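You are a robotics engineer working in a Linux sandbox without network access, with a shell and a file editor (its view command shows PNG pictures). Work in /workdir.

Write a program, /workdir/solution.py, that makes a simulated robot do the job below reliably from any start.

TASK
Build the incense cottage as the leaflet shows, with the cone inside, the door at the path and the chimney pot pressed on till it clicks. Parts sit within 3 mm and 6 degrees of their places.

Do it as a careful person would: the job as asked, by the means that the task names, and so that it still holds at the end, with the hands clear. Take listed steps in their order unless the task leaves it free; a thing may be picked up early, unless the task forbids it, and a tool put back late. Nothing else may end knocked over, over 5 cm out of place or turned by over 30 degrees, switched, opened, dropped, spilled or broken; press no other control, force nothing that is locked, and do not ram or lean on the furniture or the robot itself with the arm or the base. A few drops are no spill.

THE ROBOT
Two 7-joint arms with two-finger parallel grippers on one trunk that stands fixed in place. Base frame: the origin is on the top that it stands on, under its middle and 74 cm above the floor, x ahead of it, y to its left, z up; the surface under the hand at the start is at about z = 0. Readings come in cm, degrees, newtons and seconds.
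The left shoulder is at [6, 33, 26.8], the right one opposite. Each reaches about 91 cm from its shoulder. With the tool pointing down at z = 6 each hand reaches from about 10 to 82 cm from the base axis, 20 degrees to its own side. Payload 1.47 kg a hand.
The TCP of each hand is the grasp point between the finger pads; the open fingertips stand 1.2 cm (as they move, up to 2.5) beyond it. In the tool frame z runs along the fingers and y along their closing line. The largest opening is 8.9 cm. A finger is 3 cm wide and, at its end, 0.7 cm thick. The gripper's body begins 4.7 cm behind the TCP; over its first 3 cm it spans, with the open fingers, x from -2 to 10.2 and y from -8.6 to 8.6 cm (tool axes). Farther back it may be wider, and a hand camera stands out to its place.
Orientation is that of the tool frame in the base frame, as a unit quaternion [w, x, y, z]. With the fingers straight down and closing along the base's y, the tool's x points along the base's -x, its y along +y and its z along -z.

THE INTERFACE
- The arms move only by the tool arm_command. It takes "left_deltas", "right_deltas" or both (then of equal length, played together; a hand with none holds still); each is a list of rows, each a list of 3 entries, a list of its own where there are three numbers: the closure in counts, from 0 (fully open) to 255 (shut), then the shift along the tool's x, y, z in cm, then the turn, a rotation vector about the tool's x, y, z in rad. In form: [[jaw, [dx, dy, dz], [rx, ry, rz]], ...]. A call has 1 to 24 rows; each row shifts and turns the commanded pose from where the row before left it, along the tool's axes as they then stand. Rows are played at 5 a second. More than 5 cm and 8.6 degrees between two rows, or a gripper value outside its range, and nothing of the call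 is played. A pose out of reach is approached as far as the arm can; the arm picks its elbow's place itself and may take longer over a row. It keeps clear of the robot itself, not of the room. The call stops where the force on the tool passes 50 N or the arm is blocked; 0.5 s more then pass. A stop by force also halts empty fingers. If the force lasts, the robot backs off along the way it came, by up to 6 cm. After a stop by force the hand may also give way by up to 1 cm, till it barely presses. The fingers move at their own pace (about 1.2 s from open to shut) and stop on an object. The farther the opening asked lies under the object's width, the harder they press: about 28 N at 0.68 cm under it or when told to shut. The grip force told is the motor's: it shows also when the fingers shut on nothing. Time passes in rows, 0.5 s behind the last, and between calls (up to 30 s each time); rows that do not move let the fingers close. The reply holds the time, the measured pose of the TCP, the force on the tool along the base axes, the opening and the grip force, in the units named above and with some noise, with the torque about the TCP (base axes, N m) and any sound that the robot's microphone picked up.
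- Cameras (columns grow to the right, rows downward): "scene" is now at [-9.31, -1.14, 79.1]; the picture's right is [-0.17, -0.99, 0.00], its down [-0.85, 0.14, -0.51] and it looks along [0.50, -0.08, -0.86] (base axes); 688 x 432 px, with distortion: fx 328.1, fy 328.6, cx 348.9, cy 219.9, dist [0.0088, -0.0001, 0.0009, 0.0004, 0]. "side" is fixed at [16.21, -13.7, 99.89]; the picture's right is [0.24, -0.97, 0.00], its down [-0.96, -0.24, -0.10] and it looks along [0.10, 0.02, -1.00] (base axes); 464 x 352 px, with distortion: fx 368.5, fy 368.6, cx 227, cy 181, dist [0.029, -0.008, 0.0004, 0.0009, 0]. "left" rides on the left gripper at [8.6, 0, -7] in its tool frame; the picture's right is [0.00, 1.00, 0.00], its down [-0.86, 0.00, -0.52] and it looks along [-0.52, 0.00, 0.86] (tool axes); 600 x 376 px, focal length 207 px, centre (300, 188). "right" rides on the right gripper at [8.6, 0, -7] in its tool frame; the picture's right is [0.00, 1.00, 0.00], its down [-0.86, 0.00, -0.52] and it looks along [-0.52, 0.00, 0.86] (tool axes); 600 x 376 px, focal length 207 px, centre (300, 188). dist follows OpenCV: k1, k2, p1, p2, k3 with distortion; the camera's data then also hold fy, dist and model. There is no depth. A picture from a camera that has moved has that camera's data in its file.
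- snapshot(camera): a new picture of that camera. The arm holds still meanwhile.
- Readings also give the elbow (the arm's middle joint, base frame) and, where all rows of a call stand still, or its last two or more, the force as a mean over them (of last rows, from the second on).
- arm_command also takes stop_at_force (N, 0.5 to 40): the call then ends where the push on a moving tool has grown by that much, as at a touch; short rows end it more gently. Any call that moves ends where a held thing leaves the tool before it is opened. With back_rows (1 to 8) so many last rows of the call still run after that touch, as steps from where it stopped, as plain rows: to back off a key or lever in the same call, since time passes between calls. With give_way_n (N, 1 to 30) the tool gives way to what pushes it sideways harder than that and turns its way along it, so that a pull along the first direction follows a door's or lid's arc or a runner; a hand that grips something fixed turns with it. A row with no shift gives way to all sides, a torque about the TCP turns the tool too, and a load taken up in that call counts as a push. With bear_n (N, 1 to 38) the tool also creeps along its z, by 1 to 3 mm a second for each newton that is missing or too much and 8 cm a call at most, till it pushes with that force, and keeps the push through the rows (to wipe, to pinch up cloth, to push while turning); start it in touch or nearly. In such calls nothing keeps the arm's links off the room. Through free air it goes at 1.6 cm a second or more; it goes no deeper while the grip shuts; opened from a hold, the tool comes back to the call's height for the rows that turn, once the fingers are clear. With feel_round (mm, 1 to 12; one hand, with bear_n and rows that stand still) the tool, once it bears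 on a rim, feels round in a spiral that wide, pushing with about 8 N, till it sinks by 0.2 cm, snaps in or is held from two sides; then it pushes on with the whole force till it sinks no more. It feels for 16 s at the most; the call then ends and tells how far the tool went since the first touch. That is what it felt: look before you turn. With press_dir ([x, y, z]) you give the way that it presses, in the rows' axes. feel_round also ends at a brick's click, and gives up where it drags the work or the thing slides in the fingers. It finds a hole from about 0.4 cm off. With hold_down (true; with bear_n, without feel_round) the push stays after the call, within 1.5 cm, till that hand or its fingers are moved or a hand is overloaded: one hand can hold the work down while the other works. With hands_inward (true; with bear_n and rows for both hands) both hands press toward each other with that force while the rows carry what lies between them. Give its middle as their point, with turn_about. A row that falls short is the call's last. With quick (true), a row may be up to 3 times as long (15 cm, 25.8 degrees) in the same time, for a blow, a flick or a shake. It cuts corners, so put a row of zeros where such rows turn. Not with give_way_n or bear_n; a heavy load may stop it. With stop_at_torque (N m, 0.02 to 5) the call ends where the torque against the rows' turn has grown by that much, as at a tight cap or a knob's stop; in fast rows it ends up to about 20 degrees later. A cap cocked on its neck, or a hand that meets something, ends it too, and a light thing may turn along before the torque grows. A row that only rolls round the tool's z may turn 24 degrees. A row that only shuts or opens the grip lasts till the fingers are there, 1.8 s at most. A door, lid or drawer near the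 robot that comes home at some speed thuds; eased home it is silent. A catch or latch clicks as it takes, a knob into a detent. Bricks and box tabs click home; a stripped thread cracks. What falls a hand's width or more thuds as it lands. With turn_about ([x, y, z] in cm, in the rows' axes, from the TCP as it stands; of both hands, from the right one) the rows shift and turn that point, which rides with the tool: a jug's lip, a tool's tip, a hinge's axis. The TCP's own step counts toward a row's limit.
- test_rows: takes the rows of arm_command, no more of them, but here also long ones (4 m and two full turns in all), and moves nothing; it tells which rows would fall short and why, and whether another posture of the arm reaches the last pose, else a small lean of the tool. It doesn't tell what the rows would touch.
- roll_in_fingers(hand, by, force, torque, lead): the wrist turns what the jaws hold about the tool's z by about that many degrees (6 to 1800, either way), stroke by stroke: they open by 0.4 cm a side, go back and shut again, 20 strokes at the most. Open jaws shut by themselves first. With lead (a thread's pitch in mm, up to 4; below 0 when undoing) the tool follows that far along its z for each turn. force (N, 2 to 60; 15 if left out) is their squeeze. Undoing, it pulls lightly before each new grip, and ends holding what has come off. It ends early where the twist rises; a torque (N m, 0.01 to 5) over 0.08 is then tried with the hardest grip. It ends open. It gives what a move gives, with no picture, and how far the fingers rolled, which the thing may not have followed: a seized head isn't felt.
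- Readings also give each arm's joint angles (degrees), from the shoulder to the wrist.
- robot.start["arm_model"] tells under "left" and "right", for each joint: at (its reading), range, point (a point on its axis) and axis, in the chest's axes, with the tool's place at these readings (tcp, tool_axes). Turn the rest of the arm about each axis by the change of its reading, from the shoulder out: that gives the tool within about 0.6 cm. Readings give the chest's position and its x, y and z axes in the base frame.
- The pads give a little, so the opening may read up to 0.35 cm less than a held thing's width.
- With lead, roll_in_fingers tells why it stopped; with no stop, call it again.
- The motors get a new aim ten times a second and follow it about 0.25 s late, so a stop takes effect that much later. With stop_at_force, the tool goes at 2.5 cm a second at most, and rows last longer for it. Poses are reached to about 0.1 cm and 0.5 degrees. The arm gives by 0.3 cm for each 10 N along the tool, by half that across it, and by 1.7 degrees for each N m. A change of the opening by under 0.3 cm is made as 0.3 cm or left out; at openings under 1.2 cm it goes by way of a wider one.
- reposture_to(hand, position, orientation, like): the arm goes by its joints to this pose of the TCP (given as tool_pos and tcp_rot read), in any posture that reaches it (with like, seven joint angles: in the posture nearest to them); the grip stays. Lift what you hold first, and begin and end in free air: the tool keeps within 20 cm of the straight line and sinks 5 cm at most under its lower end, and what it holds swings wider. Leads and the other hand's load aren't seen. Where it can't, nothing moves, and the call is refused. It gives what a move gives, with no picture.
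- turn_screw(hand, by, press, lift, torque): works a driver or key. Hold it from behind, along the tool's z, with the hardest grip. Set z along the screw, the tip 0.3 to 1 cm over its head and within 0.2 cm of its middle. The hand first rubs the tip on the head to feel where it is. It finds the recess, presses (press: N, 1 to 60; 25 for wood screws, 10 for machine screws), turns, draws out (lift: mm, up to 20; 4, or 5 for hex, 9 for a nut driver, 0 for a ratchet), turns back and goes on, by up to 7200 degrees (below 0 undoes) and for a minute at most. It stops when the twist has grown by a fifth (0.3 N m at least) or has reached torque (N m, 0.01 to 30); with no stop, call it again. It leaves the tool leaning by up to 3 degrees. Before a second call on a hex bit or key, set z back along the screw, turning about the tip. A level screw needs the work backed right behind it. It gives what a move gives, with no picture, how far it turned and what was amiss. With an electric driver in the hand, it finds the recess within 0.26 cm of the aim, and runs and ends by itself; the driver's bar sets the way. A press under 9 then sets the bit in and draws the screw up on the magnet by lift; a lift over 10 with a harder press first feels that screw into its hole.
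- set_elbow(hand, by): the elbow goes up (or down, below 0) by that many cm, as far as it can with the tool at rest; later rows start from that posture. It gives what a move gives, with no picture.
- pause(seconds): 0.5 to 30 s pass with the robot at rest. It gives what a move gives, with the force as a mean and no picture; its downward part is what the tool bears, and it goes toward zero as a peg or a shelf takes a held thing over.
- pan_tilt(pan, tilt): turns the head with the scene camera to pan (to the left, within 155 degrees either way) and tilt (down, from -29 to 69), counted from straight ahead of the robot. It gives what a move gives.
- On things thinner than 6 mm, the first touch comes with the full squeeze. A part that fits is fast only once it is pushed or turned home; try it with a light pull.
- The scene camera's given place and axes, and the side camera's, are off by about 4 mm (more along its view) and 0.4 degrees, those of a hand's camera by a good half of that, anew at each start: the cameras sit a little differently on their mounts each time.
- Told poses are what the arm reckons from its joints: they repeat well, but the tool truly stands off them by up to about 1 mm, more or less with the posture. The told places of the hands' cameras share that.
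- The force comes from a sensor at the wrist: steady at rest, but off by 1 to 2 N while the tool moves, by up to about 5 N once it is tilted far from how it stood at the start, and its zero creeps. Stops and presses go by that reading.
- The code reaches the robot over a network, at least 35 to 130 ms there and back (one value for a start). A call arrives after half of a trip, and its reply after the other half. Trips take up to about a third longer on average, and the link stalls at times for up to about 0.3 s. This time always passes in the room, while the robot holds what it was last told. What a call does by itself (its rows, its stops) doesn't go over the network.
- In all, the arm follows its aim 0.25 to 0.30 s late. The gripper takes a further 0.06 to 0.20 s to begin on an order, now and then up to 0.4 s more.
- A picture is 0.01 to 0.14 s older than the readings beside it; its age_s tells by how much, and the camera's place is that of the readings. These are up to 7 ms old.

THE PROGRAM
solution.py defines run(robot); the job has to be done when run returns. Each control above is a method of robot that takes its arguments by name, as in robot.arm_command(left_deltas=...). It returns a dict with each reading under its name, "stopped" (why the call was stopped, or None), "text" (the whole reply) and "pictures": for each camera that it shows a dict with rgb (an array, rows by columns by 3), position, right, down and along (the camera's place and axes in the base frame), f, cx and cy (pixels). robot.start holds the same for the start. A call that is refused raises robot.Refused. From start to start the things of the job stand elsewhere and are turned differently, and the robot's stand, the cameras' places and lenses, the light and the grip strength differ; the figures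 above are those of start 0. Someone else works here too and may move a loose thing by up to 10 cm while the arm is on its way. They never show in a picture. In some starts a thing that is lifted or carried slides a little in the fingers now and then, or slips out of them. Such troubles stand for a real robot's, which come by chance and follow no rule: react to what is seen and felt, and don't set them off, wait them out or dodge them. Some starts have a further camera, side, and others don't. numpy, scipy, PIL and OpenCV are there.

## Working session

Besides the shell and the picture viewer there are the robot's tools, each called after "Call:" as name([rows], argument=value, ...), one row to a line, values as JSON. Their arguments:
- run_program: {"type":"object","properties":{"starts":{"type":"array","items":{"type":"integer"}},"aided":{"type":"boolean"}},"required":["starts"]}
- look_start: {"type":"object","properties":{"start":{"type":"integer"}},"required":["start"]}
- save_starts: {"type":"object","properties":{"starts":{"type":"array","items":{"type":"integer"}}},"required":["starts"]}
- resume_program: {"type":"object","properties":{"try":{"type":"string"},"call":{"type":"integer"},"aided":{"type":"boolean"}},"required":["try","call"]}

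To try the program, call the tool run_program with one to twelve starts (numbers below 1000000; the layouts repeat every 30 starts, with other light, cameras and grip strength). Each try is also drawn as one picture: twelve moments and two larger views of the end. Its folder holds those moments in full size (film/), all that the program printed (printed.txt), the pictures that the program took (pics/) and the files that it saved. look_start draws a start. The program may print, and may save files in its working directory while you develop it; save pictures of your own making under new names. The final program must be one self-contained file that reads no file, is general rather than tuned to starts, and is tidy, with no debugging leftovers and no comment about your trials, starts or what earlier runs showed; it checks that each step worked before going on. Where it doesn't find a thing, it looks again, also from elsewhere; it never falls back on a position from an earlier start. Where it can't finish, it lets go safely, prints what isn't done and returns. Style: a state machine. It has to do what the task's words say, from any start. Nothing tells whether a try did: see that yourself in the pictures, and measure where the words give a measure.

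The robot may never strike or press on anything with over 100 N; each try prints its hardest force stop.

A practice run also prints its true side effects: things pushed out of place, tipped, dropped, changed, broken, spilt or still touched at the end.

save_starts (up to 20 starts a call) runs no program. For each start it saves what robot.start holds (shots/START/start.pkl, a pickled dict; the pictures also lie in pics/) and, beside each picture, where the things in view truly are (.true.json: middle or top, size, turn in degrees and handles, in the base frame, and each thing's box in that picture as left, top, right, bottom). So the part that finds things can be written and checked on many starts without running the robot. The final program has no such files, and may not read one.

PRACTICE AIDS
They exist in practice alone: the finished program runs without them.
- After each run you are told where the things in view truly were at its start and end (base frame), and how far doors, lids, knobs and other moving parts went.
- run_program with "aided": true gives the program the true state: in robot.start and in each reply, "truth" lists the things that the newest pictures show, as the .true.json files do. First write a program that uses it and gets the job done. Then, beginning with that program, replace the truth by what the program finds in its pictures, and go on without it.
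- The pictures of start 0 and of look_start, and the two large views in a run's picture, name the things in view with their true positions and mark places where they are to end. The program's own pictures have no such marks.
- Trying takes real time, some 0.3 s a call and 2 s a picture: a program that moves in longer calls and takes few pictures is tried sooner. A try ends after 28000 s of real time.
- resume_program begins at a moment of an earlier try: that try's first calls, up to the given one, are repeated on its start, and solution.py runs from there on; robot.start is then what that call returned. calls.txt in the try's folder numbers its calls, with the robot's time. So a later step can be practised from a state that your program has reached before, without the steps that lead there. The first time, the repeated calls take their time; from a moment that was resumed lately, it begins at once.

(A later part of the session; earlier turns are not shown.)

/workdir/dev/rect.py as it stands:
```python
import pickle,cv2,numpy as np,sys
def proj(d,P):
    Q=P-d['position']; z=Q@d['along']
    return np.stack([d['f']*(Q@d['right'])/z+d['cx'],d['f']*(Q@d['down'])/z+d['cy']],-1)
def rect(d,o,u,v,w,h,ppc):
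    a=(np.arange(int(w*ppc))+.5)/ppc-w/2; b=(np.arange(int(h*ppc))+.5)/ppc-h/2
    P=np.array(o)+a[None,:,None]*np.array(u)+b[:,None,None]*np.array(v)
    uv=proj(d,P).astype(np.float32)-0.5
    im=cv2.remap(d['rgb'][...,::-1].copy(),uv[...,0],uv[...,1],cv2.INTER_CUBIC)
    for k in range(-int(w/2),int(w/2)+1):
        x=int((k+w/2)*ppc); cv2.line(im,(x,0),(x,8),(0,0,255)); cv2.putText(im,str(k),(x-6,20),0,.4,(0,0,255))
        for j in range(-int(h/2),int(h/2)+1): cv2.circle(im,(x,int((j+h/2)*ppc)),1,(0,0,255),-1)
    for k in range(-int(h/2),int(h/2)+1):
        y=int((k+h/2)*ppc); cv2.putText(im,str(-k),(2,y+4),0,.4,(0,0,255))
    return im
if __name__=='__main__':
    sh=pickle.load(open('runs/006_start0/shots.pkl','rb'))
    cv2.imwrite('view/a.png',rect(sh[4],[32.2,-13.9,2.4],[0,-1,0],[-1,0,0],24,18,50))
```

```bash
cd /workdir && cat src/b_kit.py src/c_vision.py
```

```text
# ------------------------------------------------------------------- the kit
# Walls and firs lie in their x-z plane, with z = 0 at the shoulder above the tab.

THICK, TAB, WALL_HEIGHT = 0.9, 0.85, 6.6
BASE_TOP, RACK_TOP = 2.4, 2.0
HOUSE = (-3.2, 1.4)


def tab(width):
    return box(-width / 2, width / 2, -THICK / 2, THICK / 2, -TAB, 0)


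def wall(width, tab_width, openings):
    marks = [([(x0, side * THICK / 2, z0), (x1, side * THICK / 2, z0), (x1, side * THICK / 2, z1),
               (x0, side * THICK / 2, z1)], side * Y) for x0, x1, z0, z1 in openings for side in (-1, 1)]
    return Shape("pale", [box(-width / 2, width / 2, -THICK / 2, THICK / 2, 0, WALL_HEIGHT), tab(tab_width)], marks)


def panes(middle):
    return [(middle + a, middle + b, z0, z1)
            for a, b in ((-1.15, -0.2), (0.2, 1.15)) for z0, z1 in ((2.5, 3.6), (4.0, 5.1))]


def fir(half, height, tab_width):
    tiers = [plate([(s * w, z * height / 3) for w, z in ((low * half, k), (high * half, k + 1)) for s in (-1, 1)], THICK)
             for k, (low, high) in enumerate(((1.0, 0.55), (0.79, 0.37), (0.56, 0.1)))]
    return Shape("green", tiers + [tab(tab_width)], step=0.2)


def base_shape():
    outline = [(a * x, b * y) for a in (-1, 1) for b in (-1, 1) for x, y in ((9.7, 7.5), (10.5, 6.7))]
    x, y = HOUSE
    slots = [(x, y + 3.55, 5.7, 1), (x, y - 3.55, 5.7, 1), (x + 4.75, y, 1, 4.1), (x - 4.75, y, 1, 4.1),
             (6.8, 4.0, 2.3, 1), (7.6, -2.5, 1.5, 1)]
    stones = [(-3.2, -3.7, 2, 0.9), (-2.9, -5.0, 2, 0.9), (-3.3, -6.3, 2, 0.9)]
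    marks = [oblong(*slot, BASE_TOP) for slot in slots + stones] + [circle(1.46, BASE_TOP, x, y)]
    return Shape("pale", [Solid([(a, b, z) for a, b in outline for z in (0, BASE_TOP)])],
                 [(mark, Z) for mark in marks], step=0.35)


def roof_shape():
    gable = [(x, s * y, z) for x in (-5.7, 5.7) for s in (-1, 1) for y, z in ((4.6, 0.6), (4.6, 1.0), (0, 3.85))]
    return Shape("red", [Solid(gable), box(-4.2, 4.2, -3.0, 3.0, 0, 0.6), box(-1.3, 1.3, -1.3, 1.3, 2.9, 6.4),
                         turned((0.78, 6.4), (0.78, 7.0), (0.58, 7.2))])


BASE = base_shape()
RACK = Shape("tan", [box(-5, 5, -8, 8, 0, RACK_TOP)], step=0.5)
CUP = Shape("gold", [turned((1.39, 0), (1.39, 2.14))], [(circle(0.88, 2.2), Z)])
CONE = Shape("purple", [turned((0.8, 0), (0.8, 0.5), (0.3, 3.4))], step=0.15)
POT = Shape("orange", [turned((1.1, 0), (1.1, 2.15)), turned((1.2, 2.15), (1.2, 2.47))], [(circle(0.8, 2.5), Z)])
ROOF = roof_shape()
WINDOW_WALL = wall(8.4, 5.6, panes(-2.05) + panes(2.05))
DOOR_WALL = wall(8.4, 5.6, [(-1.2, 1.2, 0.3, 4.85), (-3.35, -2.05, 3.1, 4.8), (2.05, 3.35, 3.1, 4.8)])
END_WALL = wall(8.0, 4.0, panes(0))
TALL_FIR = fir(2.3, 8.8, 2.2)
SHORT_FIR = fir(1.8, 5.8, 1.4)

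# ----------------------------------------------------------------- the hands

FULL_OPENING = 8.9


def tip_reach(opening):
    """How far beyond the TCP the fingertips stand: the fingers swing on links of 5.5 cm."""
    return np.sqrt(5.5 ** 2 - (opening / 2 - 0.9) ** 2) - 3.0


@functools.lru_cache(maxsize=None)
def hand_shape(millimetres, camera):
    """Fingers, links and housing in the tool frame, with or without the camera on its bracket."""
    tip, half = tip_reach(millimetres / 10), millimetres / 20
    solids = [Solid([(a * x, b * y, z) for a in (-1, 1) for b in (-1, 1)
                     for x, y, z in ((2.7, 5.2, -6.3), (3.9, 5.6, -13.0), (4.3, 4.3, -29.0))])]
    for side in (-1, 1):
        for width, outline in (
                (1.55, [(half, tip), (half + 0.7, tip), (half + 0.7, tip - 4.3), (half, tip - 4.3)]),
                (0.9, [(half, tip - 0.9), (half + 1.25, tip - 0.9), (half + 1.25, tip - 4.3), (half, tip - 4.3)]),
                (1.5, [(half + 0.2, tip - 4.1), (half + 1.6, tip - 3.9), (half + 3.6, tip - 5.7),
                       (half + 3.9, tip - 6.6), (5.2, -9.6), (1.2, -7.4)])):
            solids.append(Solid([(x, side * y, z) for x in (-width, width) for y, z in outline]))
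    if camera:
        solids += [box(7.0, 10.8, -2.2, 2.2, -10.0, -6.0), box(3.0, 9.0, -1.0, 1.0, -14.0, -8.0),
                   box(-6.5, -3.5, -1.5, 1.5, -14.0, -9.0)]
    return Shape(None, solids, step=0.5)


def hand(opening, camera=True):
    return hand_shape(int(round(np.clip(opening, 0, FULL_OPENING) * 10)), camera)


# -------------------------------------------------------------------- seeing

# Each colour is a choice of ranges: hue, saturation, and brightness relative to the base's grey.
COLOURS = {
    "pale": [((-999, 999), (-1, 0.17), (0.42, 9))],
    "tan": [((25.5, 38), (0.28, 0.72), (0.3, 9))],
    "gold": [((27, 58), (0.56, 2), (0.15, 9))],
    "purple": [((250, 315), (0.2, 0.8), (0.15, 9))],
    "green": [((85, 146), (0.15, 0.6), (0.15, 9))],
    "red": [((2, 17), (0.36, 0.8), (0.22, 9))],
    "orange": [((-5, 26), (0.63, 2), (-1, 9)), ((12, 28), (0.44, 2), (1.0, 9))],
}


class Camera:
    """What has been learnt of a hand camera: how it sits on its mount, and how it sees the base's grey."""

    def __init__(self):
        self.correction = np.zeros(6)
        self.grey = np.array([152.0, 150.0, 143.0])
        self.calibrated = False


class Picture:
    """A hand camera's picture, with the pose and opening of the hand that took it."""

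    def __init__(self, data, camera, tool, opening):
        self.camera, self.tool, self.opening = camera, tool, opening
        self.rgb = cv2.GaussianBlur(np.asarray(data["rgb"], np.float32), (0, 0), 0.6)
        u, _, vt = np.linalg.svd(np.column_stack([data["right"], data["down"], data["along"]]))
        self.told = pose(data["position"], u @ vt)
        self.focal = np.array([data["f"], data.get("fy", data["f"])])
        self.centre = np.array([data["cx"], data["cy"]]) - 0.5
        self.size = np.array(self.rgb.shape[1::-1])
        self.refresh()

    def refresh(self):
        """Take over the camera's present calibration."""
        self.eye = self.told @ twist(self.camera.correction)
        self.maps = {}
        margin = 3 if self.camera.calibrated else 15
        self.covered = cv2.dilate(self.silhouette(hand(self.opening, False), self.tool), np.ones((margin, margin)))

    def pixels(self, in_camera):
        return in_camera[..., :2] / np.maximum(in_camera[..., 2:], 0.2) * self.focal + self.centre

    def project(self, points):
        return self.pixels(carry(inverse(self.eye), points))

    def silhouette(self, shape, at):
        mask = np.zeros(self.rgb.shape[:2], np.uint8)
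        for solid in shape.solids:
            corners = np.clip(self.project(carry(at, solid.corners)), -2e4, 2e4)
            cv2.fillConvexPoly(mask, cv2.convexHull(np.int32(np.round(corners * 8))), 1, shift=3)
        return mask

    def at(self, image, pixels):
        index = np.clip(np.rint(pixels), 0, self.size - 1).astype(np.int32)
        return image[index[..., 1], index[..., 0]]

    def shows(self, pixels):
        """Whether these pixels lie in the picture and are not covered by the hand."""
        return ((pixels > 2) & (pixels < self.size - 3)).all(axis=-1) & (self.at(self.covered, pixels) == 0)

    def colour(self, name):
        """For each pixel, how well it has this colour: 0 to 1."""
        if name not in self.maps:
            hsv = cv2.cvtColor(np.float32(self.rgb / self.camera.grey / 2), cv2.COLOR_RGB2HSV)
            values = (hsv[..., 0] + 30) % 360 - 30, hsv[..., 1], 2 * hsv[..., 2]
            self.maps[name] = np.max([
                np.min([np.clip(0.5 + np.minimum(v - low, high - v) / soft, 0, 1)
                        for v, (low, high), soft in zip(values, ranges, (4, 0.1, 0.15))], axis=0)
                for ranges in COLOURS[name]], axis=0).astype(np.float32)
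        return self.maps[name]

    def outline(self, shape, at, others=()):
        """The shape's edge points that can be seen: their indices, pixels, and normals in the picture.

        A normal points out of the shape where the edge is part of its silhouette, which is also told.
        """
        eye, turn = self.eye[:3, 3], at[:3, :3]
        points = carry(at, shape.point)
        view = (eye - points) @ turn
        front1, front2 = (shape.n1 * view).sum(axis=1) > 0, (shape.n2 * view).sum(axis=1) > 0
        rim = front1 != front2
        steep = (shape.n1 * unit(view)).sum(axis=1) > 0.25
        wanted = rim | (front1 & shape.is_sharp & (steep | ~shape.is_mark))
        index = np.flatnonzero(wanted & self.shows(self.project(points)) & (points[:, 2] > -0.3))
        for other, other_at in [(shape, at), *others]:
            index = index[~other.hides(other_at, eye, points[index])]
        pixels = self.project(points[index])
        normals = unit(self.project(points[index] + 0.01 * shape.along[index] @ turn.T) - pixels)[:, ::-1] * (1, -1)
        outward = self.project(points[index] + 0.01 * (shape.n1 + shape.n2)[index] @ turn.T) - pixels
        normals *= np.where((normals * outward).sum(axis=1) < 0, -1, 1)[:, None]
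        return index, pixels, normals, rim[index]

    def edges(self, pixels, normals, rim, colour, reach):
        """Seek an edge along each normal; gives its offset in pixels and its strength."""
        if not len(pixels):
            return np.zeros(0), np.zeros(0)
        steps = np.arange(-reach - 1, reach + 1.01, 0.5)
        line = pixels[:, None] + steps[:, None] * normals[:, None]
        aside = (normals[:, ::-1] * (1, -1))[:, None]

        def across(image):
            return sum(cv2.remap(image, np.float32(line + k * aside), None, cv2.INTER_CUBIC,
                                 borderMode=cv2.BORDER_REPLICATE) for k in (-1, 0, 1)) / 3

        rgb, own = across(self.rgb), across(self.colour(colour))
        rise = norm(rgb[:, 2:] - rgb[:, :-2])
        rise = np.hypot(rise, 25 * rim[:, None] * np.maximum(own[:, :-2] - own[:, 2:], 0))
        before, here, after = rise[:, :-2], rise[:, 1:-1], rise[:, 2:]
        peaks = np.where((here > before) & (here >= after) & self.shows(line[:, 2:-2]), here, 0)
        best = (np.sqrt(peaks) * np.exp(-0.5 * (steps[2:-2] / reach) ** 2)).argmax(axis=1)
        a, b, c, strength = (v[np.arange(len(best)), best] for v in (before, here, after, peaks))
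        return steps[2:-2][best] + np.clip(0.25 * (a - c) / np.minimum(a - 2 * b + c, -1e-6), -0.3, 0.3), strength


EDGE_STRENGTH = 5.0
NEAR, WIDE = (2.5, 1.5, 1.5), (7, 4.5, 2.5, 1.5, 1.5)


def adjust(scene, sigma, reaches):
    """Find the numbers for which models' edges lie best on the pictures' edges.

    scene(numbers) lists (picture, its eye, shape, its pose, the things that may hide it).
    The numbers are expected near zero, within sigma. Gives them and their covariance.
    """
    sigma = np.asarray(sigma, float)
    numbers, prior = np.zeros(len(sigma)), np.diag(sigma ** -2)
    weight_sum = prior
    for reach in reaches:
        matches = []
        for picture, eye, shape, at, others in scene(numbers):
            picture.eye = eye
            index, pixels, normals, rim = picture.outline(shape, at, others)
            offset, strength = picture.edges(pixels, normals, rim, shape.colour, reach)
            good = strength > EDGE_STRENGTH
            matches.append((shape.point[index[good]], (pixels + offset[:, None] * normals)[good], normals[good],
                            np.minimum(strength[good] / 15, 1)))

        def misses(trial):
            return np.concatenate([((picture.pixels(carry(inverse(eye) @ at, points)) - found) * normals).sum(axis=1)
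                                   for (picture, eye, _, at, _), (points, found, normals, _)
                                   in zip(scene(trial), matches)])

        miss, trust = misses(numbers), np.concatenate([m[3] for m in matches])
        slope = np.column_stack([(misses(numbers + step) - miss) / 1e-4 for step in 1e-4 * np.eye(len(sigma))])
        step = np.zeros(len(sigma))
        for scale in reach * np.array([2, 1, 0.7, 0.5, 0.4, 0.4]):
            weighted = slope.T * trust / (1 + ((miss + slope @ step) / scale) ** 2) ** 2
            weight_sum = weighted @ slope + prior
            step = -np.linalg.solve(weight_sum, weighted @ miss + prior @ numbers)
        numbers = numbers + step
    return numbers, np.linalg.inv(weight_sum)


def nudged(at, pivot, axes, numbers):
    """A pose shifted along and turned about the given axes, at a pivot."""
    frame = pose(pivot, axes)
    return frame @ twist(numbers) @ inverse(frame) @ at


# How far a pose may be off: shifts in cm, then turns in rad.
STANDING = (1.0, 1.0, 0.04, 1e-4, 1e-4, 0.2)
ANYHOW = (1.0, 1.0, 1.0, 0.3, 0.3, 0.3)


def fit(pictures, shape, at, others=(), sigma=STANDING, reaches=WIDE):
    """The pose near the given one that fits the pictures best."""
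    pivot = carry(at, shape.middle)

    def scene(numbers):
        moved = nudged(at, pivot, None, numbers)
        return [(picture, picture.eye, shape, moved, others) for picture in pictures]

    return nudged(at, pivot, None, adjust(scene, sigma, reaches)[0])


def evidence(pictures, shape, at, others=(), marks_only=False):
    """How well the pictures bear out a pose, 0 to 1: edges where it has them, and its colour within."""
    on_edge, coloured = [], []
    for picture in pictures:
        index, pixels, normals, rim = picture.outline(shape, at, others)
        offset, strength = picture.edges(pixels, normals, rim, shape.colour, 2.0)
        hit = (np.abs(offset) < 1.0) & (strength > EDGE_STRENGTH)
        on_edge.append(hit[shape.is_mark[index]] if marks_only else hit[rim | shape.is_mark[index]])
        points = carry(at, shape.middle + 0.9 * (thin_out(shape.skin, 200) - shape.middle))
        pixels = picture.project(points)
        seen = picture.shows(pixels)
        for other, other_at in others:
            seen &= ~other.hides(other_at, picture.eye[:3, 3], points)
        coloured.append(picture.at(picture.colour(shape.colour), pixels[seen]))
    on_edge, coloured = np.concatenate(on_edge), np.concatenate(coloured)
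    if len(on_edge) < 10 or len(coloured) < 10:
        return 0.0
    return float(on_edge.mean() * min(1.0, coloured.mean() / 0.7))


def calibrate(camera, pictures, base, others):
    """Find how the camera sits on its mount from pictures of the base; gives the base's pose."""
    def placed(numbers):
        return nudged(base, base[:3, 3], None, [*numbers[6:9], 0, 0, numbers[9]])

    def scene(numbers):
        correction = twist(camera.correction + numbers[:6])
        return [(picture, picture.told @ correction, BASE, placed(numbers), others) for picture in pictures]

    numbers, _ = adjust(scene, [0.3] * 3 + [0.005] * 3 + [1, 1, 0.03, 0.1], (9, 6, 4, 2.5, 1.5, 1.5))
    base = placed(numbers)
    camera.correction = camera.correction + numbers[:6]
    camera.calibrated = True
    plain = carry(base, [(x, y, BASE_TOP) for x in np.arange(3, 9.5, 0.5) for y in (-6, -5, -4, -1, 0, 1, 2, 6)])
    greys = []
    for picture in pictures:
        picture.refresh()
        pixels = picture.project(plain)
        greys.append(picture.at(picture.rgb, pixels[picture.shows(pixels)]))
    if sum(map(len, greys)):
        camera.grey = np.median(np.vstack(greys), axis=0)
    return base


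def search(pictures, shape, rests, area, count=5):
    """Likely poses of a shape, the best first. It lies in one of the rests (poses at x = y = 0), within an area.

    A pose scores by the shape's colour on its faces, and by the want of it just outside its outline.
    """
    gap = float(np.clip(shape.radius * 0.07, 0.25, 0.7))
    (x0, x1), (y0, y1) = area
    grid = np.array([(x, y, 0) for x in np.arange(x0, x1, 1.6 * gap) for y in np.arange(y0, y1, 1.6 * gap)])
    inner = shape.middle + 0.85 * (thin_out(shape.skin, 40) - shape.middle)
    border = thin_out(np.flatnonzero(~shape.is_mark), 110)
    maps = [picture.colour(shape.colour) for picture in pictures]
    grown = [cv2.dilate(image, np.ones((7, 7))) for image in maps]

    def mean_colour(images, points_in, weights_in=None):
        total, seen_count = 0, 0
        for k, (picture, image) in enumerate(zip(pictures, images)):
            pixels = picture.project(points_in[k] if weights_in else points_in)
            seen = picture.shows(pixels) * (weights_in[k] if weights_in else 1)
            total = total + (picture.at(image, pixels) * seen).sum(axis=-1)
            seen_count = seen_count + seen.sum(axis=-1)
        return total / np.maximum(seen_count, 1), seen_count

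    found, likely = [], {}
    for rest in rests:
        middle = carry(rest, shape.middle)
        height = round(middle[2], 1)
        if height not in likely:
            likely[height] = grid[mean_colour(grown, grid[:, None] + height * Z)[0] > 0.55]
        shifts = likely[height] - middle * (1, 1, 0)
        inside, seen_count = mean_colour(maps, shifts[:, None] + carry(rest, inner))
        keep = (inside > 0.45) & (seen_count > 0.8 * len(inner))
        shifts, inside = shifts[keep], inside[keep]
        if not len(shifts):
            continue
        points = shifts[:, None] + carry(rest, shape.point[border])
        n1, n2, along = (v[border] @ rest[:3, :3].T for v in (shape.n1, shape.n2, shape.along))
        beyond, rims = [], []
        for picture in pictures:
            view = picture.eye[:3, 3] - points
            out = unit(np.cross(along, view))
            beyond.append(points + 1.3 * gap * out * np.sign((out * (n1 + n2)).sum(axis=-1, keepdims=True)))
            rims.append(((n1 * view).sum(axis=-1) > 0) != ((n2 * view).sum(axis=-1) > 0))
        score = inside - 0.8 * mean_colour(maps, beyond, rims)[0]
        found += [(score[k], shifted(rest, shifts[k])) for k in np.argsort(-score)[:30]]
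    best = []
    for _, at in sorted(found, key=lambda entry: -entry[0]):
        if all(norm(carry(at, shape.middle) - carry(other, shape.middle)) > 0.3 * shape.radius + 0.6
               or apart(at, other)[1] > 40 for other in best):
            best.append(at)
            if len(best) == count:
                break
    return best
```

```bash
cd /workdir && cat src/d_motion.py && cat solution.py && cat tab.txt | head -80
```

```text
# -------------------------------------------------------------------- moving

DOWN = np.diag([-1.0, 1.0, -1.0])
STILL = [0.0, 0.0, 0.0]
WRIST = 24.7


def pointing_down(yaw):
    return rot(Z, yaw) @ DOWN


def yaw_and_lean(at):
    """Split a tool's orientation into a yaw and, after it, a lean about a level axis (a rotation vector)."""
    axis = np.cross(-Z, at[:3, 2])
    lean = unit(axis) * np.radians(between(-Z, at[:3, 2]))
    return yaw_of(Rotation.from_rotvec(-lean).as_matrix() @ at[:3, :3] @ DOWN), lean


def blend(a, b, share):
    turn = Rotation.from_rotvec(share * rotvec(a[:3, :3].T @ b[:3, :3])).as_matrix()
    return pose(a[:3, 3] + share * (b[:3, 3] - a[:3, 3]), a[:3, :3] @ turn)


def at_height(at, z):
    return shifted(at, (z - at[2, 3]) * Z)


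class Link:
    """The robot, and its latest readings."""

    def __init__(self, robot):
        self.robot, self.readings = robot, robot.start

    def call(self, control, **arguments):
        self.readings = getattr(self.robot, control)(**arguments)
        return self.readings


class Arm:
    """One arm with its hand and camera. aim is the pose that it was last told."""

    def __init__(self, link, name):
        self.link, self.name = link, name
        self.side = 1 if name == "left" else -1
        self.shoulder = np.array([6.0, 33.0 * self.side, 26.8])
        self.camera = Camera()
        self.aim = self.tool
        self.jaw = 0
        self.settled = False

    def reading(self, what):
        return self.link.readings[f"{self.name}_{what}"]

    @property
    def tool(self):
        w, x, y, z = self.reading("tcp_rot")
        return pose(self.reading("tool_pos"), Rotation.from_quat([x, y, z, w]).as_matrix())

    @property
    def opening(self):
        return self.reading("opening")

    def rows(self, start, poses, step, turn):
        """Rows that lead from start through the poses, none longer than step and turn."""
        rows = []
        for goal in poses:
            distance, angle = apart(start, goal)
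            count = max(1, int(np.ceil(max(distance / step, angle / turn) - 1e-6)))
            way = [blend(start, goal, k / count) for k in range(count + 1)]
            for a, b in zip(way, way[1:]):
                move = inverse(a) @ b
                rows.append([self.jaw, move[:3, 3].tolist(), rotvec(move[:3, :3]).tolist()])
            start = goal
        return rows

    def play(self, rows, **options):
        return self.link.call("arm_command", **{self.name + "_deltas": rows}, **options)

    def follow(self, poses, step=3.0, turn=8.0, settle=False, **options):
        """Move through the poses. Gives why the move was stopped, or None."""
        rows = self.rows(self.aim, poses, step, turn) + [[self.jaw, STILL, STILL]] * (2 if settle else 0)
        for first in range(0, len(rows), 24):
            stopped = self.play(rows[first:first + 24], **options)["stopped"]
            if stopped:
                self.aim, self.settled = self.tool, False
                return stopped
        self.aim, self.settled = poses[-1], settle
        distance, angle = apart(self.aim, self.tool)
        if settle and distance < 0.4 and angle < 2:
            self.aim = blend(self.aim, self.tool, 0.6)
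        return None

    def set_opening(self, opening):
        self.jaw = int(np.clip(round(255 * (1 - opening / FULL_OPENING)), 0, 255))
        self.play([[self.jaw, STILL, STILL]])

    def look(self):
        if not self.settled:
            self.link.call("pause", seconds=0.5)
            self.settled = True
        data = self.link.robot.snapshot(camera=self.name)["pictures"][self.name]
        return Picture(data, self.camera, self.tool, self.opening)

    def polar(self, at):
        """A tool pose seen from the shoulder: bearing, radius and height of the wrist, roll, and lean.

        Roll is the tool's yaw less the bearing; the last joint allows it from about 0 to 360.
        """
        yaw, lean = yaw_and_lean(at)
        wrist = at[:3, 3] - WRIST * at[:3, 2] - self.shoulder
        bearing = np.degrees(np.arctan2(wrist[1], wrist[0]))
        return np.array([bearing, norm(wrist[:2]), at[2, 3], (yaw - bearing) % 360, *lean])

    def arc(self, start, goal, from_here=True):
        """Poses from start to goal that swing round the shoulder and keep the last joint within its range."""
        a, b = self.polar(start), self.polar(goal)
        if from_here:
            a[3] -= 360 * round((a[3] - 180 - self.side * self.reading("joint angles")[6]) / 360)
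        turn = abs(b[0] + b[3] - a[0] - a[3]) + np.degrees(norm(b[4:] - a[4:]))
        count = int(max(apart(start, goal)[0] / 2.7, turn / 7.5)) + 1
        poses = []
        for k in range(1, count + 1):
            bearing, radius, z, roll, *lean = a + (b - a) * k / count
            axes = Rotation.from_rotvec(lean).as_matrix() @ pointing_down(bearing + roll)
            poses.append(at_height(pose(self.shoulder + radius * rot(Z, bearing)[:, 0] + WRIST * axes[:, 2], axes), z))
        return poses

    def strain(self, at):
        """A cost for how near a pose is to the end of the arm's reach or of the last joint's range."""
        stretch = norm(at[:3, 3] - WRIST * at[:3, 2] - self.shoulder)
        off_middle = abs(self.polar(at)[3] - (185 if self.side > 0 else 170))
        return (max(0, stretch - 64) ** 2 + max(0, 28 - stretch) ** 2) / 12 + max(0, off_middle - 125) ** 2 / 150

    def reaches(self, poses):
        """Whether the arm can follow these poses from where it is."""
        rows = self.rows(self.aim, poses, 100, 100)
        try:
            return "fall short" not in self.link.robot.test_rows(**{self.name + "_deltas": rows})["text"]
        except self.link.robot.Refused:
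            return False
import numpy as np, pickle, time
from scipy.spatial.transform import Rotation as Rot
def quat_R(q): return Rot.from_quat([q[1],q[2],q[3],q[0]]).as_matrix()
def R_quat(R):
    x,y,z,w=Rot.from_matrix(R).as_quat(); return [w,x,y,z]
DOWN=np.diag([-1.,1,-1])
def down(yaw,tilt=0.):
    return Rot.from_euler('z',yaw,degrees=True).as_matrix()@DOWN@Rot.from_euler('y',tilt,degrees=True).as_matrix()
CAM=np.array([8.6,0,-7.])
class Ex:
    def __init__(s,robot):
        s.r=robot; s.last=robot.start; s.jaw={'left':0,'right':0}; s.shots=[]
    def pose(s,h): return np.array(s.last[h+'_tool_pos']),quat_R(s.last[h+'_tcp_rot'])
    def rows(s,h,p,R,step=4.,turn=8.):
        p0,R0=s.pose(h); rv=Rot.from_matrix(R0.T@R).as_rotvec()
        n=int(max(1,np.ceil(np.linalg.norm(p-p0)/step),np.ceil(np.degrees(np.linalg.norm(rv))/turn)))
        out=[];Rc=R0
        for i in range(n):
            out.append([s.jaw[h],(Rc.T@(p-p0)/n).tolist(),(rv/n).tolist()]); Rc=Rc@Rot.from_rotvec(rv/n).as_matrix()
        return out
    def move(s,h,p,R=None,step=4.,turn=8.,**k):
        if R is None: R=s.pose(h)[1]
        p=np.array(p,float); rows=s.rows(h,p,R,step,turn)
        for i in range(0,len(rows),24):
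            t=time.time()
            s.last=s.r.arm_command(**{h+'_deltas':rows[i:i+24]},**k)
            if s.last['stopped']: break
        p1,R1=s.pose(h)
        print('move',h,np.round(p,2),'err',np.round(p1-p,2),np.round(np.degrees(Rot.from_matrix(R1@R.T).as_rotvec()),2),s.last['stopped'],'J',s.last[h+'_joint angles'],'F',s.last[h+'_ft_force'],'t',s.last['time_s'],list(s.last.get('pictures',{})))
        return s.last
    def grip(s,h,c):
        s.jaw[h]=int(c); s.last=s.r.arm_command(**{h+'_deltas':[[int(c),[0,0,0],[0,0,0]]]})
        print('grip',h,c,s.last[h+'_opening'],s.last[h+'_grip_force'],s.last['time_s'])
    def snap(s,c,tag=''):
        r=s.r.snapshot(camera=c)
        d=dict(r['pictures'][c]); d['cam']=c; d['tag']=tag; d["read"]={k:v for k,v in s.last.items() if k not in("pictures",)}; d["truth"]=r.get("truth")
        s.shots.append(d); return d
    def look(s,h,target,dist,yaw,pitch,tag=''):
        """camera at dist from target; pitch: angle of the view from straight down"""
        R=down(yaw,31.06-pitch)
        al=R@np.array([-0.5159,0,0.8566])
        p=np.array(target)-dist*al-R@CAM
        s.move(h,p,R); return s.snap(h,tag)
    def save(s,n='shots.pkl'): pickle.dump(s.shots,open(n,'wb'))
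def run(robot):
    e=Ex(robot); rng=np.random.default_rng(0)
    p,R=e.pose('left')
    def go(p1,R1,n,tag='',**k):
        nonlocal p,R
        rv=Rot.from_matrix(R.T@R1).as_rotvec(); rows=[];Rc=R
        for i in range(n):
            rows.append([0,(Rc.T@(p1-p)/n).tolist(),(rv/n).tolist()]); Rc=Rc@Rot.from_rotvec(rv/n).as_matrix()
        r=robot.arm_command(left_deltas=rows,**k); p,R=p1,R1
        o=''
        for j in range(2):
            e.last=r; a,A=e.pose('left')
            o+=' | %s %s'%(np.round(a-p,2),np.round(np.degrees(Rot.from_matrix(A@R.T).as_rotvec()),1))
            if j==0: r=robot.pause(seconds=.5)
        print(tag,n,o)
    c=np.array([32,-10,20.])
    go(c,down(72),12)
    for L,n in[(8,2),(3,1),(1,1),(1,4),(.4,1),(.2,1),(.12,1),(.06,1)]:
        for i in range(4):
            d=rng.normal(size=3); d*=L/np.linalg.norm(d)
            if np.linalg.norm(p+d-c)>6: d=-d
            go(p+d,R,n,L)
    for a in (5,2,1,.6,.3,.3,.3):
        go(p,R@Rot.from_euler('z',a,degrees=True).as_matrix(),1,'rot%s'%a)
    for i in range(4):
        go(p+[0,0,(-1)**i*1.],R,3,'force',stop_at_force=5)
start 0 ['scene', 'right', 'left', 'side'] [49.48, 0.42, 33.84] [39.52, -38.32, 33.08] [-9.7, 59.5]
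   burner cup         [21.7, 6.9, 1.1] [2.8, 2.7, 2.2] 156.0 0 
   chimney pot        [47.3, -24.5, 1.3] [2.4, 2.4, 2.5] 158.0 0 
   cottage base       [32.2, -13.9, 1.2] [21.0, 15.0, 2.4] -90.0 0 
   cottage leaflet    [64.9, -11.6, 13.3] [42.0, 19.3, 26.5] -90.0 0 
   cottage roof       [48.2, -7.3, 3.6] [11.4, 9.2, 7.2] -85.0 0 
   door wall          [39.6, 11.2, 4.9] [8.4, 0.9, 7.5] -108.0 0 
   end wall           [34.3, -31.5, 4.9] [8.0, 0.9, 7.5] -88.0 0 
   end wall           [39.5, -31.3, 4.9] [8.0, 0.9, 7.5] -88.0 0 
   incense cone       [19.3, -9.2, 1.7] [1.6, 1.6, 3.4] -142.0 0 
   panel rack         [34.3, -31.5, 1.0] [10.0, 16.0, 2.0] -88.0 0 
   short fir          [29.1, -31.6, 4.5] [3.6, 0.9, 6.6] -88.0 0 
   tall fir           [49.5, 8.1, 6.0] [4.6, 0.9, 9.6] -108.0 0 
   two-window wall    [44.6, 9.7, 4.9] [8.4, 0.9, 7.5] -108.0 0 
start 1 ['scene', 'right', 'left', 'side'] [39.03, 3.19, 32.22] [42.86, -44.36, 33.6] [-14.8, 60.1]
   burner cup         [15.1, -15.5, 1.1] [2.8, 2.7, 2.2] 82.0 0 
   chimney pot        [48.3, -20.7, 1.3] [2.4, 2.4, 2.5] -28.0 0 
   cottage base       [32.2, -13.9, 1.2] [21.0, 15.0, 2.4] -87.0 0 
   cottage roof       [50.3, -5.6, 3.6] [11.4, 9.2, 7.2] -89.0 0 
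   door wall          [21.7, 9.0, 4.9] [8.4, 0.9, 7.5] -102.0 0 
   end wall           [43.1, -31.9, 4.9] [8.0, 0.9, 7.5] -90.0 0 
   end wall           [48.3, -31.9, 4.9] [8.0, 0.9, 7.5] -90.0 0 
   incense cone       [39.8, 11.0, 1.7] [1.6, 1.6, 3.4] 131.0 0 
   short fir          [37.9, -31.9, 4.5] [3.6, 0.9, 6.6] -90.0 0 
   tall fir           [31.8, 6.9, 6.0] [4.6, 0.9, 9.6] -102.0 0 
   two-window wall    [26.8, 7.9, 4.9] [8.4, 0.9, 7.5] -102.0 0 
   wall rack          [26.8, 7.9, 1.0] [10.0, 16.0, 2.0] -102.0 0 
start 2 ['scene', 'right', 'left', 'side'] [46.28, -1.94, 32.29] [37.75, -51.72, 30.43] [-22.9, 60.1]
   burner cup         [22.4, -37.6, 1.1] [2.8, 2.7, 2.2] 13.0 0 
   chimney pot        [48.7, -26.4, 1.3] [2.4, 2.4, 2.5] -113.0 0 
   cottage base       [35.9, -18.5, 1.2] [21.0, 15.0, 2.4] -87.0 0 
   cottage roof       [50.5, -13.0, 3.6] [11.4, 9.2, 7.2] -90.0 0 
   door wall          [24.7, 2.4, 4.9] [8.4, 0.9, 7.5] -74.0 0 
   end wall           [35.2, -38.2, 4.9] [8.0, 0.9, 7.5] -90.0 0 
   end wall           [40.4, -38.2, 4.9] [8.0, 0.9, 7.5] -90.0 0 
   incense cone       [21.3, -19.7, 1.7] [1.6, 1.6, 3.4] -161.0 0 
   short fir          [30.0, -38.2, 4.5] [3.6, 0.9, 6.6] -90.0 0 
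   tall fir           [34.7, 5.2, 6.0] [4.6, 0.9, 9.6] -74.0 0 
   two-window wall    [29.7, 3.8, 4.9] [8.4, 0.9, 7.5] -74.0 0 
start 3 ['scene', 'right', 'left', 'side'] [46.11, -4.18, 22.22] [37.89, -54.64, 35.32] [-16.3, 62.7]
   burner cup         [16.7, -7.0, 1.1] [2.8, 2.7, 2.2] 45.0 0 
   chimney pot        [43.7, -19.5, 1.3] [2.4, 2.4, 2.5] 19.0 0 
   cottage base       [30.3, -12.0, 1.2] [21.0, 15.0, 2.4] -92.0 0 
   cottage leaflet    [59.9, -12.0, 13.3] [42.0, 19.3, 26.5] -90.0 0 
   cottage roof       [44.6, -7.2, 3.6] [11.4, 9.2, 7.2] -92.0 0 
   door wall          [18.3, 11.3, 4.9] [8.4, 0.9, 7.5] -96.0 0 
   end wall           [33.0, -32.7, 4.9] [8.0, 0.9, 7.5] -80.0 0 
   end wall           [38.2, -31.9, 4.9] [8.0, 0.9, 7.5] -80.0 0 
   incense cone       [10.6, -9.3, 1.7] [1.6, 1.6, 3.4] 85.0 0 
   short fir          [27.9, -33.6, 4.5] [3.6, 0.9, 6.6] -80.0 0 
   tall fir           [28.6, 10.2, 6.0] [4.6, 0.9, 9.6] -96.0 0 
   two-window wall    [23.4, 10.8, 4.9] [8.4, 0.9, 7.5] -96.0 0 
   wall rack          [23.4, 10.8, 1.0] [10.0, 16.0, 2.0] -96.0 0 
start 4 ['scene', 'right', 'left', 'side'] [45.74, -6.93, 25.82] [40.12, -49.96, 29.63] [-19.1, 60.9]
   burner cup         [19.6, -23.0, 1.1] [2.8, 2.7, 2.2] -82.0 0 
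   chimney pot        [48.1, -31.1, 1.3] [2.4, 2.4, 2.5] 37.0 0 
   cottage base       [32.7, -11.6, 1.2] [21.0, 15.0, 2.4] -92.0 0 
   cottage leaflet    [64.3, -12.4, 13.3] [42.0, 19.3, 26.5] -89.0 0 
   cottage roof       [47.7, -16.1, 3.6] [11.4, 9.2, 7.2] -89.0 0 
   door wall          [36.7, 8.1, 4.9] [8.4, 0.9, 7.5] -100.0 0 
   end wall           [33.9, -31.9, 4.9] [8.0, 0.9, 7.5] -86.0 0 
   end wall           [39.1, -31.5, 4.9] [8.0, 0.9, 7.5] -86.0 0 
   incense cone       [15.5, -4.6, 1.7] [1.6, 1.6, 3.4] -162.0 0 
   short fir          [28.7, -32.3, 4.5] [3.6, 0.9, 6.6] -86.0 0 
   tall fir           [47.0, 6.3, 6.0] [4.6, 0.9, 9.6] -100.0 0 
   two-window wall    [41.9, 7.2, 4.9] [8.4, 0.9, 7.5] -100.0 0 
   wall rack          [41.9, 7.2, 1.0] [10.0, 16.0, 2.0] -100.0 0 
start 5 ['scene', 'right', 'left', 'side'] [38.79, -5.33, 33.16] [43.2, -47.35, 25.43] [-7.3, 57.9]
   burner cup         [48.9, 12.1, 1.1] [2.8, 2.7, 2.2] -178.0 0 
   chimney pot        [51.3, -21.9, 1.3] [2.4, 2.4, 2.5] 104.0 0 
   cottage base       [32.1, -12.4, 1.2] [21.0, 15.0, 2.4] -88.0 0 
   cottage roof       [48.8, -6.4, 3.6] [11.4, 9.2, 7.2] -105.0 0 
   door wall          [27.4, 8.7, 4.9] [8.4, 0.9, 7.5] -67.0 0 
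   end wall           [33.2, -32.6, 4.9] [8.0, 0.9, 7.5] -95.0 0 
   end wall           [38.4, -33.0, 4.9] [8.0, 0.9, 7.5] -95.0 0 
   incense cone       [46.4, -25.6, 1.7] [1.6, 1.6, 3.4] 50.0 0 
   panel rack         [33.2, -32.6, 1.0] [10.0, 16.0, 2.0] -95.0 0 
   short fir          [28.0, -32.1, 4.5] [3.6, 0.9, 6.6] -95.0 0 
   tall fir           [37.0, 12.8, 6.0] [4.6, 0.9, 9.6] -67.0 0 
   two-window wall    [32.2, 10.7, 4.9] [8.4, 0.9, 7.5] -67.0 0 
```

```bash
cd /workdir && ls start0/pics shots/0 shots/0/pics runs runs/007_start0 && cat shots/0/pics/*scene.true.json | head -c 3000; cat dev/t_col.py dev/mont.py dev/cals.py
```

```text
runs:
002_start1
004_start0
005_start0
006_start0
007_start0
008_start0

runs/007_start0:
calls.txt
film
film.png
pics
printed.txt
shots.pkl
solution.py

shots/0:
pics
start.pkl

shots/0/pics:
000_left.json
000_left.png
000_left.true.json
000_right.json
000_right.png
000_right.true.json
000_scene.json
000_scene.png
000_scene.true.json
000_side.json
000_side.png
000_side.true.json

start0/pics:
000_left.json
000_left.png
000_right.json
000_right.png
000_scene.json
000_scene.png
000_side.json
000_side.png
{"time_s": 0.0, "things": [{"name": "cottage base", "centre": [32.2, -13.9, 1.2], "size": [21.0, 15.0, 2.4], "yaw": -90.0, "tilt": 0, "foot_top_z": [0.0, 2.4], "box": [326, 199, 413, 261]}, {"name": "door wall", "centre": [39.6, 11.2, 4.9], "size": [8.4, 0.9, 7.5], "yaw": -108.0, "tilt": 0, "foot_top_z": [1.2, 8.6], "box": [251, 201, 288, 221]}, {"name": "two-window wall", "centre": [44.6, 9.7, 4.9], "size": [8.4, 0.9, 7.5], "yaw": -108.0, "tilt": 0, "foot_top_z": [1.2, 8.6], "box": [257, 185, 293, 205]}, {"name": "end wall", "centre": [34.3, -31.5, 4.9], "size": [8.0, 0.9, 7.5], "yaw": -88.0, "tilt": 0, "foot_top_z": [1.2, 8.6], "box":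 [415, 194, 450, 215]}, {"name": "end wall", "centre": [39.5, -31.3, 4.9], "size": [8.0, 0.9, 7.5], "yaw": -88.0, "tilt": 0, "foot_top_z": [1.2, 8.6], "box": [409, 178, 443, 200]}, {"name": "tall fir", "centre": [49.5, 8.1, 6.0], "size": [4.6, 0.9, 9.6], "yaw": -108.0, "tilt": 0, "foot_top_z": [1.2, 10.8], "box": [273, 166, 290, 188]}, {"name": "short fir", "centre": [29.1, -31.6, 4.5], "size": [3.6, 0.9, 6.6], "yaw": -88.0, "tilt": 0, "foot_top_z": [1.2, 7.8], "box": [430, 214, 443, 230]}, {"name": "burner cup", "centre": [21.7, 6.9, 1.1], "size": [2.8, 2.7, 2.2], "yaw": 156.0, "tilt": 0, "foot_top_z": [0.0, 2.2], "box": [288, 272, 301, 285]}, {"name": "incense cone", "centre": [19.3, -9.2, 1.7], "size": [1.6, 1.6, 3.4], "yaw": -142.0, "tilt": 0, "foot_top_z": [0.0, 3.4], "box": [357, 272, 363, 280]}, {"name": "cottage roof", "centre": [48.2, -7.3, 3.6], "size": [11.4, 9.2, 7.2], "yaw": -85.0, "tilt": 0, "foot_top_z": [0.0, 7.2], "box": [313, 170, 359, 203]}, {"name": "chimney pot", "centre": [47.3, -24.5, 1.3], "size": [2.4, 2.4, 2.5], "yaw": 158.0, "tilt": 0, "foot_top_z": [0.0, 2.5], "box": [389, 173, 398, 184]}, {"name": "cottage leaflet", "centre": [64.9, -11.6, 13.3], "size": [42.0, 19.3, 26.5], "yaw": -90.0, "tilt": 0, "foot_top_z": [0.0, 26.5], "box": [254, 49, 414, 175]}, {"name": "mould divider", "centre": [40.4, -53.5, 4.7], "size": [6.2, 0.8, 7.3], "yaw": -90.0, "tilt": 0, "foot_top_z": [1.0, 8.3], "box": [485, 167, 514, 185]}, {"name": "mould divider", "centre": [35.8, -53.5, 4.7], "size": [6.2, 0.8, 7.3], "yaw": -90.0, "tilt": 0, "foot_top_z": [1.0, 8.3], "box": [492, 180, 521, 198]}, {"name": "panel rack", "centre": [34.3, -31.5, 1.0], "size": [10.0, 16.0, 2.0], "yaw": -88.0, "tilt": 0, "foot_top_z": [0.0, 2.0], "box": [403, 190, 455, 243]}, {"name": "mould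 divider", "centre": [31.2, -53.5, 4.7], "size": [6.2, 0.8, 7.3], "yaw": -90.0, "tilt": 0, "foot_top_z": [1.0, 8.3]}]}import sys,json,glob; sys.path.insert(0,'/workdir/dev')
from cals import *
exec(open('/workdir/src/b_kit.py').read())
SH={'cottage base':(BASE,0),'door wall':(DOOR_WALL,2),'two-window wall':(WINDOW_WALL,2),'end wall':(END_WALL,2),'tall fir':(TALL_FIR,2),'short fir':(SHORT_FIR,2),'burner cup':(CUP,0),'incense cone':(CONE,0),'cottage roof':(ROOF,0),'chimney pot':(POT,0)}
def truth(s):
    th={}
    for f in glob.glob(f'/workdir/shots/{s}/pics/*.true.json'):
        for t in json.load(open(f))['things']: th[(t['name'],tuple(t['centre']))]=t
    out=[(t['name'],SH[t['name']][0],flat(*t['centre'][:2],SH[t['name']][1],t['yaw'])) for t in th.values() if t['name'] in SH]
    for n,_,at in list(out):
        if n=='two-window wall': out.append(('rack',RACK,shifted(at,[0,0,-2])))
        if n=='short fir': out.append(('rack',RACK,at@pose([0,5.2,-2])))
    return out
if __name__=='__main__':
    from collections import defaultdict
    C=defaultdict(list); W=[]
    for s in range(30):
        st=pickle.load(open(f'shots/{s}/start.pkl','rb')); T=truth(s)
        for h in('left','right'):
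            v=V(st['pictures'][h]); rgb=v.d['rgb']; lab=np.zeros(rgb.shape[:2],np.uint8)
            order=sorted(range(len(T)),key=lambda i:(T[i][0] not in('rack','cottage base'),-norm(T[i][2][:3,3]-v.cam[:3,3])))
            for i in order:
                for so in T[i][1].solids: cv2.fillConvexPoly(lab,cv2.convexHull(v.proj(carry(T[i][2],so.corners),v.cam).round().astype(np.int32)),i+1)
            px=defaultdict(list)
            for i,(n,sp,at) in enumerate(T):
                m=cv2.erode((lab==i+1).astype(np.uint8),np.ones((5,5)))&(v.busy==0)
                px[n if sp.colour in('pale','red') and 'wall' not in n else sp.colour].append(rgb[m>0])
            tb=np.array([[x,y,0] for x in range(10,50) for y in range(-35,15)]); uv=v.proj(tb,v.cam); ok=v.free(uv); i=uv[ok].round().astype(int)
            i=i[cv2.dilate(lab,np.ones((9,9)))[i[:,1],i[:,0]]==0]; px['table']=[rgb[i[:,1],i[:,0]]]
            px={k:np.vstack(a).astype(float) for k,a in px.items()}
            if len(px['cottage base'])<300: continue
            w=np.median(px['cottage base'],0); W.append(w)
            for k,a in px.items():
                if len(a)>3: C[k].append(a[np.random.permutation(len(a))[:100]]/w)
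    W=np.array(W); print(len(W),W.min(0),W.max(0),np.percentile(W[:,0]/W[:,1],[0,50,100]),np.percentile(W[:,2]/W[:,1],[0,50,100]))
    im=np.full((700,1400,3),255,np.uint8)
    cols={'table':(40,70,110),'cottage base':(128,128,128),'pale':(0,0,0),'green':(0,160,0),'gold':(0,220,240),'purple':(200,0,160),'cottage roof':(120,120,255),'chimney pot':(0,0,255),'tan':(255,160,0)}
    for k in cols:
        a=np.vstack(C[k]); hsv=cv2.cvtColor((a/2).astype(np.float32)[None],cv2.COLOR_RGB2HSV)[0]; H=wrap(hsv[:,0]-120)+120
        print('%-14s'%k,len(a),'H',np.percentile(H,[2,10,50,90,98]).round(),'S',np.percentile(hsv[:,1],[2,10,50,90,98]).round(2),'V',(2*np.percentile(hsv[:,2],[2,10,50,90,98])).round(2))
        for h,s_,v_ in zip(H,hsv[:,1],hsv[:,2]*2):
            cv2.circle(im,(int((h+10)*8),int(700-s_*690)),1,cols[k],-1); cv2.circle(im,(700+int((h+10)*8),int(700-v_*350)),1,cols[k],-1)
    cv2.imwrite('view/a.png',im)
import sys,pickle,cv2,numpy as np
def mont(ims,cols,scale=1,flip=False):
    ims=[cv2.resize(i[::-1,::-1] if flip else i,None,fx=scale,fy=scale,interpolation=cv2.INTER_CUBIC) for i in ims]
    h=max(i.shape[0] for i in ims); w=max(i.shape[1] for i in ims)
    rows=(len(ims)+cols-1)//cols
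    out=np.zeros((rows*h,cols*w,3),np.uint8)
    for k,i in enumerate(ims): out[k//cols*h:k//cols*h+i.shape[0],k%cols*w:k%cols*w+i.shape[1]]=i
    return out
if __name__=='__main__':
    sh=pickle.load(open(sys.argv[1],'rb')); idx=eval(sys.argv[2]); cols=int(sys.argv[3]); sc=float(sys.argv[4])
    cv2.imwrite(sys.argv[5],mont([sh[i]['rgb'][...,::-1] for i in idx],cols,sc,True))
import sys; sys.path.insert(0,'/workdir/dev')
from t_cal import *
from rect import rect
M={'right':twist(np.r_[-0.104,-0.313,-0.088,np.radians([0.343,-0.043,0.079])]),'left':twist(np.r_[-0.268,-0.009,-0.06,np.radians([0.076,-0.169,0.088])])}
def fix(d):
    c=V(d).cam@M[d['cam']]; return dict(d,position=c[:3,3],right=c[:3,0],down=c[:3,1],along=c[:3,2])
```

View /workdir/start0/pics/000_scene.png

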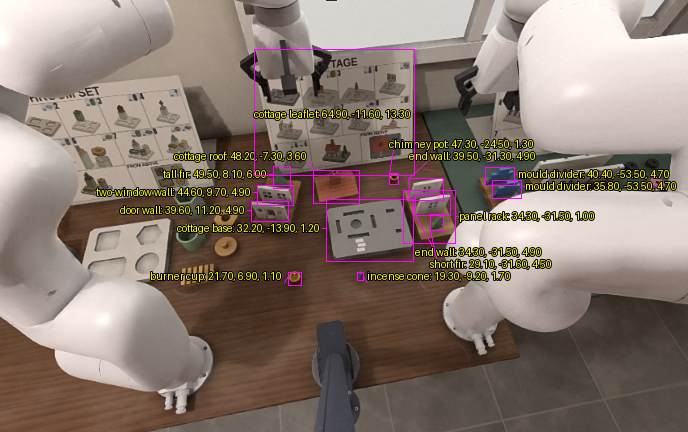

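```bash
cd /workdir && python3 - <<'E'
import pickle
sh=pickle.load(open('runs/007_start0/shots.pkl','rb'))
for i,d in enumerate(sh): print(i,d['cam'],d['tag'],d['read'][d['cam']+'_tool_pos'],d['read'][d['cam']+'_opening'])
E
python3 dev/mont.py runs/007_start0/shots.pkl "list(range(0,12))" 3 0.8 view/a.png; cat tab.py; cat runs/007_start0/calls.txt | head -20
```

```text
0 left hover [44.66, 9.81, 16.08] 3.0
1 left at [44.54, 9.63, 8.36] 3.0
2 left held [44.54, 9.63, 8.34] 0.9
3 left held [44.66, 9.67, 18.01] 0.9
4 left held [35.91, -8.08, 22.07] 0.9
5 right wall [36.01, -23.23, 29.46] 8.89
6 right wall [36.02, -13.84, 21.86] 8.89
7 right wall [36.02, -13.84, 21.86] 8.89
8 right wall [36.58, -14.16, 21.98] 8.89
9 right wall [35.0, -22.76, 33.47] 8.89
10 left hover [48.18, -7.32, 17.97] 5.03
11 left at [48.25, -7.29, 7.01] 5.03
12 left held [48.28, -7.28, 7.01] 2.61
13 left held [35.96, -7.94, 26.01] 2.61
14 right roof [35.96, -17.57, 23.78] 8.89
15 right roof [35.96, -17.57, 23.78] 8.89
16 right roof [35.95, -17.56, 23.76] 8.89
import json,glob,pickle
from collections import defaultdict
for s in range(30):
    th={}
    for f in glob.glob(f'shots/{s}/pics/*.true.json'):
        for t in json.load(open(f))['things']:
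            th[(t['name'],tuple(t['centre']))]=t
    st=pickle.load(open(f'shots/{s}/start.pkl','rb'))
    print('start',s,list(st['pictures']),st['left_tool_pos'],st['right_tool_pos'],st['head pan, tilt'])
    for k,t in sorted(th.items()):
        if 'divider' in t['name']: continue
        print('   %-18s'%t['name'],t['centre'],t['size'],t['yaw'],t['tilt'], {a:b for a,b in t.items() if a not in('name','centre','size','yaw','tilt','box','foot_top_z')} or '')
1 1.6 s arm_command
2 4.0 s arm_command
3 4.9 s arm_command
4 5.7 s arm_command
5 6.6 s arm_command
6 7.7 s pause
7 8.8 s pause
8 9.6 s arm_command
9 10.5 s arm_command
10 11.3 s arm_command
11 12.2 s arm_command
12 13.0 s arm_command
13 13.9 s arm_command
14 14.8 s arm_command
15 15.6 s arm_command
16 16.4 s arm_command
17 17.3 s arm_command
18 18.1 s arm_command
19 19.2 s arm_command
20 20.1 s arm_command
```

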